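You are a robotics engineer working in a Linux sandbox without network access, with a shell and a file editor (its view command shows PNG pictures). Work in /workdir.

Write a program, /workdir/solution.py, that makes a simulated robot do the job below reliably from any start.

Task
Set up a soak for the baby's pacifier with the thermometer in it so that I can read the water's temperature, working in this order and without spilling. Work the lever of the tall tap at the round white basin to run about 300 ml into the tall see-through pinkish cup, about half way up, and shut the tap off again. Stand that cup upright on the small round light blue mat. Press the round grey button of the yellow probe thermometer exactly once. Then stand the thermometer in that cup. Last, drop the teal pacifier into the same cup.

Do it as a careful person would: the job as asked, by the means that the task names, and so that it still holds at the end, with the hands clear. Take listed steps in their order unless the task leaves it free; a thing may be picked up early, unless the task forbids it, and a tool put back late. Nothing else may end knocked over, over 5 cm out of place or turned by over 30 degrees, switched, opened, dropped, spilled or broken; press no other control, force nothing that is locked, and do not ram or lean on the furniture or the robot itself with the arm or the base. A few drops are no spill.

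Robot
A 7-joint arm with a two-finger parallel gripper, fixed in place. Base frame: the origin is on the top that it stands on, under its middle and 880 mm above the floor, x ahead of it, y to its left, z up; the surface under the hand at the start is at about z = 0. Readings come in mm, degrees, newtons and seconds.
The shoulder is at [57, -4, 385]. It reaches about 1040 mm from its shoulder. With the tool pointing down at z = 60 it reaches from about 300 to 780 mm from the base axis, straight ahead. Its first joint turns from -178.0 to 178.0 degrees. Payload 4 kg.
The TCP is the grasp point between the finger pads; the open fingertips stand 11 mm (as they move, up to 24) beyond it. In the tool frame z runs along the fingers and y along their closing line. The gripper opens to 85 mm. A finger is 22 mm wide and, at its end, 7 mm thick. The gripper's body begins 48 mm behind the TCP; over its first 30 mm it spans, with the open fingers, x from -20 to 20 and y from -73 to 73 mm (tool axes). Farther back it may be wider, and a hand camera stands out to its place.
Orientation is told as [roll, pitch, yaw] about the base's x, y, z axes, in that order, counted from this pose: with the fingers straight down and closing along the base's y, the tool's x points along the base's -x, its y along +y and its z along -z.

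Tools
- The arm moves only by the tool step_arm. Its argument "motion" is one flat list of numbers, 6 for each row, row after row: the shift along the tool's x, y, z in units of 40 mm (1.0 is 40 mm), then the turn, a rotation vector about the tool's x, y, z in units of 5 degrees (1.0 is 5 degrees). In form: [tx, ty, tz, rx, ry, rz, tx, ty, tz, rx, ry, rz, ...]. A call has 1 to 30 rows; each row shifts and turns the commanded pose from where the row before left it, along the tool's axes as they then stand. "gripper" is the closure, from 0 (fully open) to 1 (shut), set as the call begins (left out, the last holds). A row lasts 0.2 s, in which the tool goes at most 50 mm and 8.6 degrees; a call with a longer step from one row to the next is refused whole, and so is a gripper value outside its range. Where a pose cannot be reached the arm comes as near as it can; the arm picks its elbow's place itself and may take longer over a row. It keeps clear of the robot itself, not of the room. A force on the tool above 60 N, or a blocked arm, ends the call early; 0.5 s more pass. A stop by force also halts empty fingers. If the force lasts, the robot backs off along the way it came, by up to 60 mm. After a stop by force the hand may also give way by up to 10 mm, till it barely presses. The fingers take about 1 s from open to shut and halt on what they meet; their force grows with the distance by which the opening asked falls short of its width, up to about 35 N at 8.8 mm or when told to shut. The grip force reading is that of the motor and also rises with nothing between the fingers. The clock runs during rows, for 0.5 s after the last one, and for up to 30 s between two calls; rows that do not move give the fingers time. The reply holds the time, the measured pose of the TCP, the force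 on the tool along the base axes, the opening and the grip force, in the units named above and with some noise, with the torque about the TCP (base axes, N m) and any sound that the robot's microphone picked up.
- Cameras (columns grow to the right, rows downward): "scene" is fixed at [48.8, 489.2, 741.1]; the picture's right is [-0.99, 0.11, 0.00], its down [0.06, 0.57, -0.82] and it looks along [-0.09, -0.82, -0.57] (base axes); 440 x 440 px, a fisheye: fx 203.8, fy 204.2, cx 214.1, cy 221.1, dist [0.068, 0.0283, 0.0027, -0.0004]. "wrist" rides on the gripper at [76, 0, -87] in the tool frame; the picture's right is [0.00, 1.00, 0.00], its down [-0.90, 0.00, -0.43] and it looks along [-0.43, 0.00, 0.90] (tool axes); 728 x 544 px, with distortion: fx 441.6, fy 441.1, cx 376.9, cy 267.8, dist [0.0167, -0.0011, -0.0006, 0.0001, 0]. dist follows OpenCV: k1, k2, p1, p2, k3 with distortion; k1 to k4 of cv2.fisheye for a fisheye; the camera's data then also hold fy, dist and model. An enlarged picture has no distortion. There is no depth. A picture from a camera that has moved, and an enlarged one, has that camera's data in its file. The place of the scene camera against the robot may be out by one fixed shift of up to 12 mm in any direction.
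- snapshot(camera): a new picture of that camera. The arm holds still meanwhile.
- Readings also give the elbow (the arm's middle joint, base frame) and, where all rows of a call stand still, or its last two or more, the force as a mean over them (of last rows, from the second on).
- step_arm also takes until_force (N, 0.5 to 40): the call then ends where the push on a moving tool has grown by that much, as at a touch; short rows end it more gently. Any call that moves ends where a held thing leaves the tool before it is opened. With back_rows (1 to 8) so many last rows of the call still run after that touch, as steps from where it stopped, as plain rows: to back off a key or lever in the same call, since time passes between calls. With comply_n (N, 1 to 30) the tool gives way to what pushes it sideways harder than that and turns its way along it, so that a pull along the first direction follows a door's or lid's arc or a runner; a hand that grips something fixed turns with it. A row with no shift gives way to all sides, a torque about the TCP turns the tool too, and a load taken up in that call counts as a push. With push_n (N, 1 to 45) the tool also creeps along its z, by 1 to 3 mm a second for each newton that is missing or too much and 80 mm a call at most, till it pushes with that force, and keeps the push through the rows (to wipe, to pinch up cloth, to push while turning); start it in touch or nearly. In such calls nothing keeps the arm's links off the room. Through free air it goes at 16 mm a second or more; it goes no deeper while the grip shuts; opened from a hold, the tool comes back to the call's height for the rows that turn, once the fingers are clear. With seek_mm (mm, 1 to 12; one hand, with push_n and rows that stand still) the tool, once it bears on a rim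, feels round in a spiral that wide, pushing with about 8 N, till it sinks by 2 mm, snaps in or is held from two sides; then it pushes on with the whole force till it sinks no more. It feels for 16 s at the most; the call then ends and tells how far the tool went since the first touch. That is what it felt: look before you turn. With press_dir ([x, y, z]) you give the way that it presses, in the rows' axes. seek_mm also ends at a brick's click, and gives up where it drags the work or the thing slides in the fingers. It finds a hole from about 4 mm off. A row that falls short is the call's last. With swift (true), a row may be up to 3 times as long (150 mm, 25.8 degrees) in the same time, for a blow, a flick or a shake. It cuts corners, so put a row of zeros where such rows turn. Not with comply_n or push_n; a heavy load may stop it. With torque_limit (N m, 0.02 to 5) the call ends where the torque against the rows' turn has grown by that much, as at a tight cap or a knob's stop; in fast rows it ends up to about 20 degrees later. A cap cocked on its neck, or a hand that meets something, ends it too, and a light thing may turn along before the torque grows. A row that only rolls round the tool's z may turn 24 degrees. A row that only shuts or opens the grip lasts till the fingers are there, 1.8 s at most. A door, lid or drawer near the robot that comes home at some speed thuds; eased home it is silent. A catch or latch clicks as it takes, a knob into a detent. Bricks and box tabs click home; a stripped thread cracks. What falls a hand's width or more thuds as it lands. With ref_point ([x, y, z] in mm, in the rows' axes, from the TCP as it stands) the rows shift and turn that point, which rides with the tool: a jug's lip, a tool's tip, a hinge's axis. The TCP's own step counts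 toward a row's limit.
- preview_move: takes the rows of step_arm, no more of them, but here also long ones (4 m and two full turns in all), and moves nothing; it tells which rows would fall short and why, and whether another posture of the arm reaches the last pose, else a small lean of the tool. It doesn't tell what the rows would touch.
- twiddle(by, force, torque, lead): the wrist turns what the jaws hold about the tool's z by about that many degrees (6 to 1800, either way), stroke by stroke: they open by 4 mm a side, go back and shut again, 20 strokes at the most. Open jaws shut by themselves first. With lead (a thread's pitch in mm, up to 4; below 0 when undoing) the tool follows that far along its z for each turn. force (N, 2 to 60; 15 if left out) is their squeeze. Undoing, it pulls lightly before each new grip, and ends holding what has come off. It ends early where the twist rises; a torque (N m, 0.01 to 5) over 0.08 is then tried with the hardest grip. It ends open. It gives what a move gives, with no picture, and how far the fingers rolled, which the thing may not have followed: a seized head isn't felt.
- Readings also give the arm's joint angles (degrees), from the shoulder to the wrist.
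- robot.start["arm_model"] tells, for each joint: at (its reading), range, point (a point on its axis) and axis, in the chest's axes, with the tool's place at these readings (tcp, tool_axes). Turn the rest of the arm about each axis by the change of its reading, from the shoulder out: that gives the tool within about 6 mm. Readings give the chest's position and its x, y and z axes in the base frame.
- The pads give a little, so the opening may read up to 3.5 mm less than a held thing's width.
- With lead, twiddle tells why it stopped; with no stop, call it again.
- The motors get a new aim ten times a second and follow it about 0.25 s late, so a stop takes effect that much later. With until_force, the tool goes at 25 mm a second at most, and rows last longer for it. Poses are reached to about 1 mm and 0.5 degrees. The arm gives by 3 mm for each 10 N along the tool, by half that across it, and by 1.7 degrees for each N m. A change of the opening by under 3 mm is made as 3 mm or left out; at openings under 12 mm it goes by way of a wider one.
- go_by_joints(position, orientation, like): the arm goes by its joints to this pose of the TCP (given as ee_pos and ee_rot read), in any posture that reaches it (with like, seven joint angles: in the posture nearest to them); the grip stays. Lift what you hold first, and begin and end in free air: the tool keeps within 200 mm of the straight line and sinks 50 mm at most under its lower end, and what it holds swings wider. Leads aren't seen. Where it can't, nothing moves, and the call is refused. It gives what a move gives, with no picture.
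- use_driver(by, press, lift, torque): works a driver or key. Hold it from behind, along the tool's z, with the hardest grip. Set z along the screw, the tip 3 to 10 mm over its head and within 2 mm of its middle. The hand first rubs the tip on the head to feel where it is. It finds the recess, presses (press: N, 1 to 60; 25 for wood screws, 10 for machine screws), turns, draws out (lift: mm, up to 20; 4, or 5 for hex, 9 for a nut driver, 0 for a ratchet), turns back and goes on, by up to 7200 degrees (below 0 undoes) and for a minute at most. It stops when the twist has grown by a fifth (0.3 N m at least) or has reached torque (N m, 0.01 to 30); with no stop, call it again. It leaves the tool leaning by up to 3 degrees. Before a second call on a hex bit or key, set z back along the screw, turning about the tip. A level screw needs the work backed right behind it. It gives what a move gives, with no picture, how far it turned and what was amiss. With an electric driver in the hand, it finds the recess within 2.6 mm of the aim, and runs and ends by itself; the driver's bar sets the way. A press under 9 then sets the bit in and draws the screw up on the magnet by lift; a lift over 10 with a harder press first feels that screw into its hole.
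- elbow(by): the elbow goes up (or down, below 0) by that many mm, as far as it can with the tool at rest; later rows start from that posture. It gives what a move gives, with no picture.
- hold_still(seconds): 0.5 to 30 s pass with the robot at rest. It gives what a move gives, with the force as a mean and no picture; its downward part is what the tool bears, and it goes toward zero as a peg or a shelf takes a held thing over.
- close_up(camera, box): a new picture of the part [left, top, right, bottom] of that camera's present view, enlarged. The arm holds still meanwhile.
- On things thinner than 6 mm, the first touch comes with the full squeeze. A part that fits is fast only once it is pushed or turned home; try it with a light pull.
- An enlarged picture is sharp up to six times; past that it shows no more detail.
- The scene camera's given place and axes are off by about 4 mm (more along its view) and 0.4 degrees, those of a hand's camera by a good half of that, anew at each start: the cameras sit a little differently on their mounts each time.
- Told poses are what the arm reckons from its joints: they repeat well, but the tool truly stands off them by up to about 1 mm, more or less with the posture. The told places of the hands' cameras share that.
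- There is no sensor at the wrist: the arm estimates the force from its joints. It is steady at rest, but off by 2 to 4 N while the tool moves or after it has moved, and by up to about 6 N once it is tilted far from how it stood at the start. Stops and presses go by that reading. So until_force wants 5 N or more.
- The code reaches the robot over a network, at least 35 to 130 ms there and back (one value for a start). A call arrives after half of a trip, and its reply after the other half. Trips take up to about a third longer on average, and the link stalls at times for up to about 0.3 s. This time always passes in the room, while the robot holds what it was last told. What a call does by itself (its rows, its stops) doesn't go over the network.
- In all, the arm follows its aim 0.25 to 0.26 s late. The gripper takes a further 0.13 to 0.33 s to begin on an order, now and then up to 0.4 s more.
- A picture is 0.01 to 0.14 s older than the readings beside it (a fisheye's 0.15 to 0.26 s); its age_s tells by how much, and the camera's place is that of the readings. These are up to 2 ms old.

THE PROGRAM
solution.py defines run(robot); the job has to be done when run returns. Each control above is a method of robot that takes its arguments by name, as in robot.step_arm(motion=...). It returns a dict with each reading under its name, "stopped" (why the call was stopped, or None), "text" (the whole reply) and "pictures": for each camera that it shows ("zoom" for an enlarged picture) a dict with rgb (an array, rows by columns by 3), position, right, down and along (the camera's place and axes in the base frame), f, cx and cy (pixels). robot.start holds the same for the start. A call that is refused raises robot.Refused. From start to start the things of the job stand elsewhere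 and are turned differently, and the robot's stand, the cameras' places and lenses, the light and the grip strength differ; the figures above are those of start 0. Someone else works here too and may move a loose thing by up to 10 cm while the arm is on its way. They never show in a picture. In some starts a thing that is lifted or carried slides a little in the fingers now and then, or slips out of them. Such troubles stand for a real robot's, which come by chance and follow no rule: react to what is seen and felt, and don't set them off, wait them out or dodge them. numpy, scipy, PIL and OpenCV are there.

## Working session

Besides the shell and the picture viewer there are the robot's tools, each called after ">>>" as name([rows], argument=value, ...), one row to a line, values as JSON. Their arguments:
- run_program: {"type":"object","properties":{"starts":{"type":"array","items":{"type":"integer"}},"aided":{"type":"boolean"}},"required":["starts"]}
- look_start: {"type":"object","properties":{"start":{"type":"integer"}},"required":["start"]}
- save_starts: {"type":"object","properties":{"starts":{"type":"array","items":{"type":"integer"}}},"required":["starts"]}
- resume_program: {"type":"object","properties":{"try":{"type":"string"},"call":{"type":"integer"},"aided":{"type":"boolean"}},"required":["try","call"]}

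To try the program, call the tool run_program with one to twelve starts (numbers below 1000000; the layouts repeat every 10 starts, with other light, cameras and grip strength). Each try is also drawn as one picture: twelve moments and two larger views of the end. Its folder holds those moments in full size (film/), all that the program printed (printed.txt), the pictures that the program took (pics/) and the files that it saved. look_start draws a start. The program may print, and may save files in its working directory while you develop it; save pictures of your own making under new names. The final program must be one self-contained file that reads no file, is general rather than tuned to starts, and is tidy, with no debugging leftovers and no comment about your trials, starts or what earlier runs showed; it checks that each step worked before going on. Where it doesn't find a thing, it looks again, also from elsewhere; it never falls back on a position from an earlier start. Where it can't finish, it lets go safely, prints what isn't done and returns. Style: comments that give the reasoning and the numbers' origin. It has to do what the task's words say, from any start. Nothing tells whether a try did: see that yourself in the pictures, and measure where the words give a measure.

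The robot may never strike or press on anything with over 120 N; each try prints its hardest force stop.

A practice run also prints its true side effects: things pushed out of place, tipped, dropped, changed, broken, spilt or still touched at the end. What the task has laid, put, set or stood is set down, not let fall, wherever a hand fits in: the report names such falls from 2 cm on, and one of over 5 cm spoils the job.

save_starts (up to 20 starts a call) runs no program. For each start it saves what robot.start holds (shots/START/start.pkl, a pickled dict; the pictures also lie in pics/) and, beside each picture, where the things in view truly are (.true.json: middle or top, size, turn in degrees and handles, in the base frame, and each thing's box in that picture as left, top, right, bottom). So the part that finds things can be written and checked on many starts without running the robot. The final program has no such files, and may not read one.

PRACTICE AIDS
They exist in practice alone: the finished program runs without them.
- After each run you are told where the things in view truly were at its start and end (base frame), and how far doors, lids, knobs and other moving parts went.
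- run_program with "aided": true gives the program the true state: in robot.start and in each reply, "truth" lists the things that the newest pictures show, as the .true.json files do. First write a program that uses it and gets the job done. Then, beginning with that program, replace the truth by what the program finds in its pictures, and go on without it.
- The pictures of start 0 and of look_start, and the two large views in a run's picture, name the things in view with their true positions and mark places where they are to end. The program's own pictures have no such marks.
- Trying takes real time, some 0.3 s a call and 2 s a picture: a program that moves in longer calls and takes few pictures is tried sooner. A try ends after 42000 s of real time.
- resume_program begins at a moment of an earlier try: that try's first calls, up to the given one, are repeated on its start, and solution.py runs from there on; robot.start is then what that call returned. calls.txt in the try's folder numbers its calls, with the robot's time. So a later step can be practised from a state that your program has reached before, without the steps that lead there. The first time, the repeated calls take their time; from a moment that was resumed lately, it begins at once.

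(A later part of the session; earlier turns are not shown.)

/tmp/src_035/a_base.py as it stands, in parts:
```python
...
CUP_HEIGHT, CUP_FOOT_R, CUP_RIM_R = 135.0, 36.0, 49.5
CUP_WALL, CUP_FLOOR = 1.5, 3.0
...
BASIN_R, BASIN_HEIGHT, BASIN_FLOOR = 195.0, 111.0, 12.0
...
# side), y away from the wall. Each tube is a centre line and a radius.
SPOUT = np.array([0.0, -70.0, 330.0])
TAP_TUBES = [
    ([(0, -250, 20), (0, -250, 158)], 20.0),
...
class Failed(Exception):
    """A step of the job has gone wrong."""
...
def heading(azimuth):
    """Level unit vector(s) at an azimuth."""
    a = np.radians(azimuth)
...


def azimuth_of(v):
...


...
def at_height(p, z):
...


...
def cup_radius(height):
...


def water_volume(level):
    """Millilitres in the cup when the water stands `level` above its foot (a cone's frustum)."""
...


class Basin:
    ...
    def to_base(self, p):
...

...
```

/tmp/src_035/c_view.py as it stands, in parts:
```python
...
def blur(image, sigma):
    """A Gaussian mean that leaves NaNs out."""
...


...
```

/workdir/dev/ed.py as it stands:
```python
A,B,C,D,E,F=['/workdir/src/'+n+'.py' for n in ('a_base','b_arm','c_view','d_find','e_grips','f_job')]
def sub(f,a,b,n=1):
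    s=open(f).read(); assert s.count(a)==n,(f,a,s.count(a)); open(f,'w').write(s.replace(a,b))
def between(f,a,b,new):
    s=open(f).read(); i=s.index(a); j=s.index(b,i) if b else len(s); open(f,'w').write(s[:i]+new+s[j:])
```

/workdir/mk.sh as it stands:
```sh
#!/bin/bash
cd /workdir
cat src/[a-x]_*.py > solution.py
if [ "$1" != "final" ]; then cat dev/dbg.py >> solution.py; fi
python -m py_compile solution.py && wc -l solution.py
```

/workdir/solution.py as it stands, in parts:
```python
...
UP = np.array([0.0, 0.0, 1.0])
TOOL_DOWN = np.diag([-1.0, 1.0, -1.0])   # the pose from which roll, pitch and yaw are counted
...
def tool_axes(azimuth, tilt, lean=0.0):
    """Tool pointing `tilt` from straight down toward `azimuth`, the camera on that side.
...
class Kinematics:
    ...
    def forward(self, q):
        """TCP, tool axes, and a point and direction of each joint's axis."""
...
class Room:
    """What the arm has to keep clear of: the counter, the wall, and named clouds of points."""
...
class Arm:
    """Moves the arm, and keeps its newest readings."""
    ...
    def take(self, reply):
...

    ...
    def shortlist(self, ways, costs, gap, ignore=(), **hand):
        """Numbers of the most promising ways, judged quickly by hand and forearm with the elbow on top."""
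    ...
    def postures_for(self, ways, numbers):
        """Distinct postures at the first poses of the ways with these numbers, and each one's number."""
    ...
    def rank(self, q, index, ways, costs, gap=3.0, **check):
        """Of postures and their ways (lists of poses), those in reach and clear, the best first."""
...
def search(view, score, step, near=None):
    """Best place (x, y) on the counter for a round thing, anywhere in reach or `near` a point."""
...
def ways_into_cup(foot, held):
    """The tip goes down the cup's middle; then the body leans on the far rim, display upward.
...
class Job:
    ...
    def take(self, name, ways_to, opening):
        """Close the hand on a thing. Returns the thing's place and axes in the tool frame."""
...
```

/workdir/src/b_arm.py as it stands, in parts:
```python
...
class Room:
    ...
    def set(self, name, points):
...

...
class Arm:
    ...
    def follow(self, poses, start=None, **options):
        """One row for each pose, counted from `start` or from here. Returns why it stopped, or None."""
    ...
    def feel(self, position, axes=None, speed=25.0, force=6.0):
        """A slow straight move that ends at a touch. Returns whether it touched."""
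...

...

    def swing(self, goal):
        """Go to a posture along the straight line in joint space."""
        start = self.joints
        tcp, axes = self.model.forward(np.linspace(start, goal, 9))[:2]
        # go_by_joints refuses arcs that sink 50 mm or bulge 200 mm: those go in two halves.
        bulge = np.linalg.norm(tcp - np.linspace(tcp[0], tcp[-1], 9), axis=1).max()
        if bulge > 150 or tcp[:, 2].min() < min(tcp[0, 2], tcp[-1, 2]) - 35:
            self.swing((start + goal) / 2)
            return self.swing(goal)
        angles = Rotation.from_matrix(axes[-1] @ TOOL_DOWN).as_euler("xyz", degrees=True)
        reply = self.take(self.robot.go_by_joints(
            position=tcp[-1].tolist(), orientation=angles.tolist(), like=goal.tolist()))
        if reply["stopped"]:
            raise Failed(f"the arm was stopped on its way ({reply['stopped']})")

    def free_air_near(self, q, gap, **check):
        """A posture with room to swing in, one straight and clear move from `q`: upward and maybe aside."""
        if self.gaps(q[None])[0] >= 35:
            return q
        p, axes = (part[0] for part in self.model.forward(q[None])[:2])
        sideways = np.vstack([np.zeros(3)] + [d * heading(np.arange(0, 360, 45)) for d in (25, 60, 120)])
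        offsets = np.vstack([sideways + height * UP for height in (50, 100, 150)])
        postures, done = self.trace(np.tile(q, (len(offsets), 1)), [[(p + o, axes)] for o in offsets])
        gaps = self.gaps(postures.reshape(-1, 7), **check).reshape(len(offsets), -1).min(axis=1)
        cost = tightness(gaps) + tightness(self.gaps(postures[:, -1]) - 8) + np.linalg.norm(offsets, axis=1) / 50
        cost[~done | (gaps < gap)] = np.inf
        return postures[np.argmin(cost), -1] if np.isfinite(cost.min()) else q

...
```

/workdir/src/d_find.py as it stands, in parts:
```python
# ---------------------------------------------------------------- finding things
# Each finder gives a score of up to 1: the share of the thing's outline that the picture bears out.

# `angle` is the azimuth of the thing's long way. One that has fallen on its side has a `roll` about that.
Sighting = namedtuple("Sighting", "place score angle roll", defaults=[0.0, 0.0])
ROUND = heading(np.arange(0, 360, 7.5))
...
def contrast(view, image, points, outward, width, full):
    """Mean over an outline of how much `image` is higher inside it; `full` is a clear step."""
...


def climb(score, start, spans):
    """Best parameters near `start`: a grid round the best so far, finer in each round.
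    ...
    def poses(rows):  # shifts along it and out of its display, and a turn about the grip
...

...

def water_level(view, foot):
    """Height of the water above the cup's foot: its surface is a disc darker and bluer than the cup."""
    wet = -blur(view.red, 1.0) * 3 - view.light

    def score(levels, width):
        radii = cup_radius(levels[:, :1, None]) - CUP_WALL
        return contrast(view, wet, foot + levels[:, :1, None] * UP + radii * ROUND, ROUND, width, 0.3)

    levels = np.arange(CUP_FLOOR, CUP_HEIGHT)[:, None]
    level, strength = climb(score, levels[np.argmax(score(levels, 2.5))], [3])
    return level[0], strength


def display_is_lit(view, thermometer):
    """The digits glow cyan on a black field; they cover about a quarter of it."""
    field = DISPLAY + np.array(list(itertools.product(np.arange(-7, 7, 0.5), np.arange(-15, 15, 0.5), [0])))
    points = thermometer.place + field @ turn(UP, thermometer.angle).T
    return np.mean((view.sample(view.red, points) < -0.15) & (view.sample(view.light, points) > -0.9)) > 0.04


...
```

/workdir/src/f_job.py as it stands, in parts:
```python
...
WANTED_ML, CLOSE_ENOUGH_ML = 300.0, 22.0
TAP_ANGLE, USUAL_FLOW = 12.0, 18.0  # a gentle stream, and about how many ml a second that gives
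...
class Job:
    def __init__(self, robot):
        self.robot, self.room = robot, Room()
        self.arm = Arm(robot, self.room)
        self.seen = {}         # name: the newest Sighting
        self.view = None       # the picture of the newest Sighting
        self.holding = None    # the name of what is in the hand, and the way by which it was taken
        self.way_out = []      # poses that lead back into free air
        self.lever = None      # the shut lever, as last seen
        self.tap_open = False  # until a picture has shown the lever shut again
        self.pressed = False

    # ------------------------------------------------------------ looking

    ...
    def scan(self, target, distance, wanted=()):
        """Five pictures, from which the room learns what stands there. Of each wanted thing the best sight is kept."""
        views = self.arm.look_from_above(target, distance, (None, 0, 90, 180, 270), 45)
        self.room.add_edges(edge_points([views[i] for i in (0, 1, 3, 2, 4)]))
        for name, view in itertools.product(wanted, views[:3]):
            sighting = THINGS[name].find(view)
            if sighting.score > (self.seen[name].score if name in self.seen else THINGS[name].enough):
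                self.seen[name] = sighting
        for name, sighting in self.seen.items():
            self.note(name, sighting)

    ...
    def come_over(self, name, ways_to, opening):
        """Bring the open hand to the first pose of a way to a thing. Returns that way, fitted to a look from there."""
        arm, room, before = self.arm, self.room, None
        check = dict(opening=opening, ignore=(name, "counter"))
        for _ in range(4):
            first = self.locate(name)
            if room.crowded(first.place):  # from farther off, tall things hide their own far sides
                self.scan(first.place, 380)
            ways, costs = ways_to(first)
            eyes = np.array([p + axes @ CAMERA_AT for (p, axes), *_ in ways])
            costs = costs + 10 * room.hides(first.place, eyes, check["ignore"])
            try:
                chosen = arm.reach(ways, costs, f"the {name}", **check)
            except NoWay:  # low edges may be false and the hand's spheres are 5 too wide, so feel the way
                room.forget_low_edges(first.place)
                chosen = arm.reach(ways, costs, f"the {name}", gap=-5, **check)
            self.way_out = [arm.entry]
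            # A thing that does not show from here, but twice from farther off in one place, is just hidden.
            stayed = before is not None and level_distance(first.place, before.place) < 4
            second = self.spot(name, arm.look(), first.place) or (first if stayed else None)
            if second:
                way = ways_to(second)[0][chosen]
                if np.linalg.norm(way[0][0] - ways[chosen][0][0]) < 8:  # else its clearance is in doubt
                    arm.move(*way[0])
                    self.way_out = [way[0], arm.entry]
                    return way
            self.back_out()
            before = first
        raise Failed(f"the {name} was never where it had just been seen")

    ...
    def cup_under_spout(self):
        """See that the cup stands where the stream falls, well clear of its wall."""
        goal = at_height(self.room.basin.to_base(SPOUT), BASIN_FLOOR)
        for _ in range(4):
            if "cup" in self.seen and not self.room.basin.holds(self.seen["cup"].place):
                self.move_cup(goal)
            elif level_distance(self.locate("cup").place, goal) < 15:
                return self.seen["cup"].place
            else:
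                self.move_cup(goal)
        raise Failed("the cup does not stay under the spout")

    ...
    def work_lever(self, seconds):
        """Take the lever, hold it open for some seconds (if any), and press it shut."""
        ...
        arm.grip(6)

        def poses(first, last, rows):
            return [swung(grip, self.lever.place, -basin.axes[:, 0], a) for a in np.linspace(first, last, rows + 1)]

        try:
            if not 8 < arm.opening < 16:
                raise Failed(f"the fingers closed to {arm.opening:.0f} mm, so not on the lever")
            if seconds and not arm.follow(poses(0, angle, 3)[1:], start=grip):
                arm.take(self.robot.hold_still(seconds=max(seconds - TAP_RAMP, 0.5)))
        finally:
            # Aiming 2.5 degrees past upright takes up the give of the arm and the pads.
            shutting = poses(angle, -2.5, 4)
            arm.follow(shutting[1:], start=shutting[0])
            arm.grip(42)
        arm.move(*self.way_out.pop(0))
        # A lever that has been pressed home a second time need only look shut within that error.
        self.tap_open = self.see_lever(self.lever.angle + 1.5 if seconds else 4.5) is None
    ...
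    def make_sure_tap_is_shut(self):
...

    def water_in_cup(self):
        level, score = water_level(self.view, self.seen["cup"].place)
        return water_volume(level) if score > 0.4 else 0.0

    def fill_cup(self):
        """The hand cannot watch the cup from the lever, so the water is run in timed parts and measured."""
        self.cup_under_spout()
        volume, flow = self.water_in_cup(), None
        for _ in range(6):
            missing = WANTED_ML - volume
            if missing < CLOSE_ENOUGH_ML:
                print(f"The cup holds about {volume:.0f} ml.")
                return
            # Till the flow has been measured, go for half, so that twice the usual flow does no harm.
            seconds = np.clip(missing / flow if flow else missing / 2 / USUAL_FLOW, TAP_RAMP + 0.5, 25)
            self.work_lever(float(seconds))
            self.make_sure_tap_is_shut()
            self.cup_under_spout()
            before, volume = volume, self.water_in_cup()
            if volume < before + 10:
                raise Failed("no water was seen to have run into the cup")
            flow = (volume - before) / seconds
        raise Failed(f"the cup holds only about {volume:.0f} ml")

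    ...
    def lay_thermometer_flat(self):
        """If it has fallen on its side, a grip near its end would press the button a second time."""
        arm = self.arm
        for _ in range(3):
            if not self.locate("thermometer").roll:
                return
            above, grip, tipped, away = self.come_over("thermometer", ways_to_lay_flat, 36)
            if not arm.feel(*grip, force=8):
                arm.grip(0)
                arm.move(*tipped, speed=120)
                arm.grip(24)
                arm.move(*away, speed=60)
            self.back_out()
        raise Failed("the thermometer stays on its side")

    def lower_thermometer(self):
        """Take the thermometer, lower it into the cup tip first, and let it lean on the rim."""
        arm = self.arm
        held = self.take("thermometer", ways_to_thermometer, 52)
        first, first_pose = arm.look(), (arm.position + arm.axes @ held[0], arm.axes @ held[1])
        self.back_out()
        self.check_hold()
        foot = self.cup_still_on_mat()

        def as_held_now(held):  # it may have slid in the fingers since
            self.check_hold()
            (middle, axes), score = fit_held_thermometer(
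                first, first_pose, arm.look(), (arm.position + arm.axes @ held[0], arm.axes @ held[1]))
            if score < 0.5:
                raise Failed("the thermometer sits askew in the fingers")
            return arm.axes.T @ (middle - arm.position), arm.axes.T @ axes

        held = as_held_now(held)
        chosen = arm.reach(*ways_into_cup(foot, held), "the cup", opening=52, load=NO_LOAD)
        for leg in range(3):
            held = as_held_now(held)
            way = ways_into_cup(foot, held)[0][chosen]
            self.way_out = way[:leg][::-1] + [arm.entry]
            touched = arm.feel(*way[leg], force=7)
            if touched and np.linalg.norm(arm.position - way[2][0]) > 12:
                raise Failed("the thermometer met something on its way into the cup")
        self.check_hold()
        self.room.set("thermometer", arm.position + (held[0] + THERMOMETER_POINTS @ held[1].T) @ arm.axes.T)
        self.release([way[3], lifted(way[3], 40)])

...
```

```bash
cd /workdir; python - <<'E'
import glob,re,collections
c=collections.Counter(); ok=collections.Counter()
for f in glob.glob('/workdir/runs/0[123]*/log.txt'):
    w=85; g=0
    for l in open(f):
        m=re.search(r"'gripper': ([\d.]+)",l)
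        if m: g=float(m.group(1))
        m=re.search(r' w ([\d.]+) F',l)
        if m: w=float(m.group(1))
        held=g==1.0 and w>2
        if 'REFUSED go_by' in l: c[held]+=1
        if ' go_b ' in l: ok[held]+=1
print('refused',c,'ok',ok)
E
cat src/[a-e]_*.py > solution.py; cat >> solution.py <<'E'
def run(robot):
    np.set_printoptions(precision=0,suppress=True,linewidth=200)
    room=Room(); room.floor=0; arm=Arm(robot,room); q0=arm.joints.copy(); print('start',q0,arm.opening)
    held=(np.array([-67.7,-0.1,40.2]), tool_axes(180,-15).T)
    ways,costs=ways_into_cup(np.array([503,-72,4.]),held)
    n=arm.shortlist(ways,costs,3,opening=52)
    R=arm.rank(*arm.postures_for(ways,n),ways,costs,3,opening=52)
    def go(q):
        tcp,axes=arm.model.forward(q[None])[:2]
        a=Rotation.from_matrix(axes[0]@TOOL_DOWN).as_euler('xyz',degrees=True)
        try: arm.take(robot.go_by_joints(position=tcp[0].tolist(),orientation=a.tolist(),like=q.tolist())); return True
        except robot.Refused as e: return False
    def metrics(a,b):
        tcp,axes=arm.model.forward(np.linspace(a,b,21))[:2]
        bulge=np.linalg.norm(tcp-np.linspace(tcp[0],tcp[-1],21),axis=1).max(); sink=min(tcp[0,2],tcp[-1,2])-tcp[:,2].min()
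        Rr=Rotation.from_matrix(axes); dev=np.degrees((Rr*Slerp([0,1],Rr[[0,-1]])(np.linspace(0,1,21)).inv()).magnitude()).max()
        up=axes[0].T@UP; tilt=np.degrees(np.arccos(np.clip((axes@up)[:,2],-1,1)))
        return f'bulge {bulge:.0f} sink {sink:.0f} dev {dev:.0f} tilt end {tilt[-1]:.0f} max {tilt.max():.0f}'
    for k,q in R[:10]:
        ok=go(q); print(k,q,metrics(q0,q),'OK '+str(arm.joints) if ok else 'REFUSED')
        if not ok:
            for s in (0.25,0.5,0.75,1.0):
                if not go(q0+s*(q-q0)): print('   stuck before',s); break
            else: print('   quarters ok',arm.joints)
        if np.abs(arm.joints-q0).max()>3 and not go(q0):
            q1=arm.joints.copy(); print('   back refused',[go(q1+s*(q0-q1)) for s in (0.25,.5,.75,1)])
        if arm.opening<20: print('lost'); break
E
```

```text
refused Counter({True: 182, False: 20}) ok Counter({False: 3143, True: 331})
```

>>> resume_program(try="037_start156", call=138)

```text
start 156: the program ran to its end; ended at 501 s after 100 calls; force stops 0; side effects: thermometer is still touched; picture: runs/038_start156/film.png
truly, at the start (base frame, mm): measuring cup middle [682.0, 56.0, 68.0], turned 118.0 degrees; drip mat middle [498.0, -72.0, 2.0], turned -133.0 degrees; probe thermometer start button middle [335.0, 106.0, 16.0], slid to -0.0 (shut 0.0, open 2.0); probe thermometer middle [370.0, 42.0, 7.0], turned -62.0 degrees; pacifier middle [617.0, -94.0, 17.0], turned -12.0 degrees; toothpaste tube middle [258.0, -549.0, 558.0], turned 174.0 degrees; lens solution bottle middle [137.0, -514.0, 546.0], turned -162.0 degrees; toothpaste tube middle [356.0, -589.0, 558.0], turned 169.0 degrees; ultrasonic cleaner lid middle [300.0, -414.0, 106.0], turned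 to -0.0 degrees (shut 0.0, open 105.0); face wash tube middle [16.0, -514.0, 558.0], turned 168.0 degrees; battery cover middle [515.0, -418.0, 162.0], turned to -0.0 degrees (shut 0.0, open 120.0); ultrasonic cleaner plug middle [260.0, -626.0, 210.0], turned 180.0 degrees; ultrasonic cleaner start button middle [240.0, -332.0, 53.0], slid to -0.0 (shut 0.0, open 3.0); battery charger plug middle [400.0, -626.0, 210.0], turned 180.0 degrees; ultrasonic cleaner middle [300.0, -400.0, 50.0], turned 180.0 degrees; automatic soap dispenser middle [515.0, -369.0, 85.0], turned 180.0 degrees
truly, at the end (base frame, mm): measuring cup middle [503.0, -72.0, 72.0], turned 76.0 degrees; drip mat middle [498.0, -72.0, 2.0], turned -133.0 degrees; probe thermometer start button middle [410.0, -60.0, 295.0], slid to -0.0 (shut 0.0, open 2.0); probe thermometer middle [365.0, -53.0, 237.0], turned 172.0 degrees; pacifier middle [617.0, -94.0, 17.0], turned -12.0 degrees; gold bangle middle [420.0, -225.0, 9.0], turned 180.0 degrees; jewelry dish middle [380.0, -225.0, 7.0], turned 180.0 degrees; silver brooch middle [340.0, -250.0, 11.0], turned 180.0 degrees; dental retainer middle [243.0, -228.0, 5.0], turned -160.0 degrees; battery middle [440.0, -310.0, 25.0], turned 180.0 degrees; rechargeable battery middle [480.0, -330.0, 25.0], turned 180.0 degrees; ultrasonic cleaner start button middle [240.0, -332.0, 53.0], slid to -0.0 (shut 0.0, open 3.0); automatic soap dispenser middle [515.0, -369.0, 85.0], turned 180.0 degrees; ultrasonic cleaner lid middle [300.0, -414.0, 106.0], turned to -0.0 degrees (shut 0.0, open 105.0); ultrasonic cleaner middle [300.0, -400.0, 50.0], turned 180.0 degrees
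truly, parts that move: probe thermometer start button slides from 0 (shut) to 2 (open) mm: -0 at the start, -0 to -0 on the way, -0 at the end; ultrasonic cleaner lid turns from 0 (shut) to 105 (open) degrees: -0 at the start, -0 to -0 on the way, -0 at the end; battery cover turns from 0 (shut) to 120 (open) degrees: -0 at the start, -0 to -0 on the way, -0 at the end; ultrasonic cleaner start button slides from 0 (shut) to 3 (open) mm: -0 at the start, -0 to -0 on the way, -0 at the end; counter tap turns from 0 (shut) to 45 (open) degrees: 0 at the start, 0 to 13.2 on the way, 0 at the end; nail care drawer slides from 0 (shut) to 380 (open) mm: 0 at the start, 0 to 0 on the way, 0 at the end
start [-12.  -3.  -1. 141.  -9.  11.  12.] 27.9
18 [ 28.  31.  -4. 131. -91. -70.  19.] bulge 106 sink 0 dev 16 tilt end 39 max 39 REFUSED
   quarters ok [ 29.  31.  -2. 131. -91. -70.  19.]
   back refused [True, True, True, True]
15 [-47.  31.   4. 129.  94. -71. -21.] bulge 139 sink 0 dev 23 tilt end 39 max 39 REFUSED
   quarters ok [-48.  32.   3. 129.  94. -71. -20.]
   back refused [True, True, True, True]
21 [-65.  44. -27. 105. -52.  69. 138.] bulge 86 sink 56 dev 31 tilt end 39 max 39 REFUSED
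   quarters ok [-66.  44. -28. 104. -51.  69. 138.]
   back refused [True, True, True, True]
21 [-59.  42. -18. 105. -56.  74. 142.] bulge 85 sink 52 dev 31 tilt end 39 max 39 REFUSED
   quarters ok [-60.  42. -18. 105. -56.  73. 142.]
   back refused [True, True, True, True]
24 [  21.   40.  -12.  107. -112.  -88.   29.] bulge 189 sink 0 dev 26 tilt end 39 max 39 REFUSED
   quarters ok [  22.   40.  -10.  107. -113.  -87.   29.]
   back refused [True, True, True, True]
27 [-54.  57. -29.  75. -32.  94. 129.] bulge 72 sink 44 dev 33 tilt end 39 max 39 REFUSED
   quarters ok [-54.  57. -31.  75. -30.  94. 128.]
   back refused [True, True, True, True]
27 [-52.  56. -25.  75. -34.  96. 131.] bulge 68 sink 42 dev 33 tilt end 39 max 39 REFUSED
   quarters ok [-52.  56. -26.  75. -33.  95. 130.]
   back refused [True, True, True, True]
27 [-50.  55. -22.  75. -36.  97. 132.] bulge 66 sink 41 dev 33 tilt end 39 max 39 REFUSED
   quarters ok [-51.  55. -24.  75. -35.  96. 131.]
   back refused [True, True, True, True]
24 [  39.   40.   15.  108.   59.   74. -144.] bulge 108 sink 63 dev 38 tilt end 39 max 39 REFUSED
   quarters ok [  40.   40.   16.  108.   59.   73. -143.]
   back refused [True, True, True, True]
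24 [  45.   41.   24.  108.   56.   69. -141.] bulge 107 sink 67 dev 37 tilt end 39 max 39 REFUSED
   quarters ok [  46.   41.   25.  108.   56.   68. -140.]
   back refused [True, True, True, True]
```

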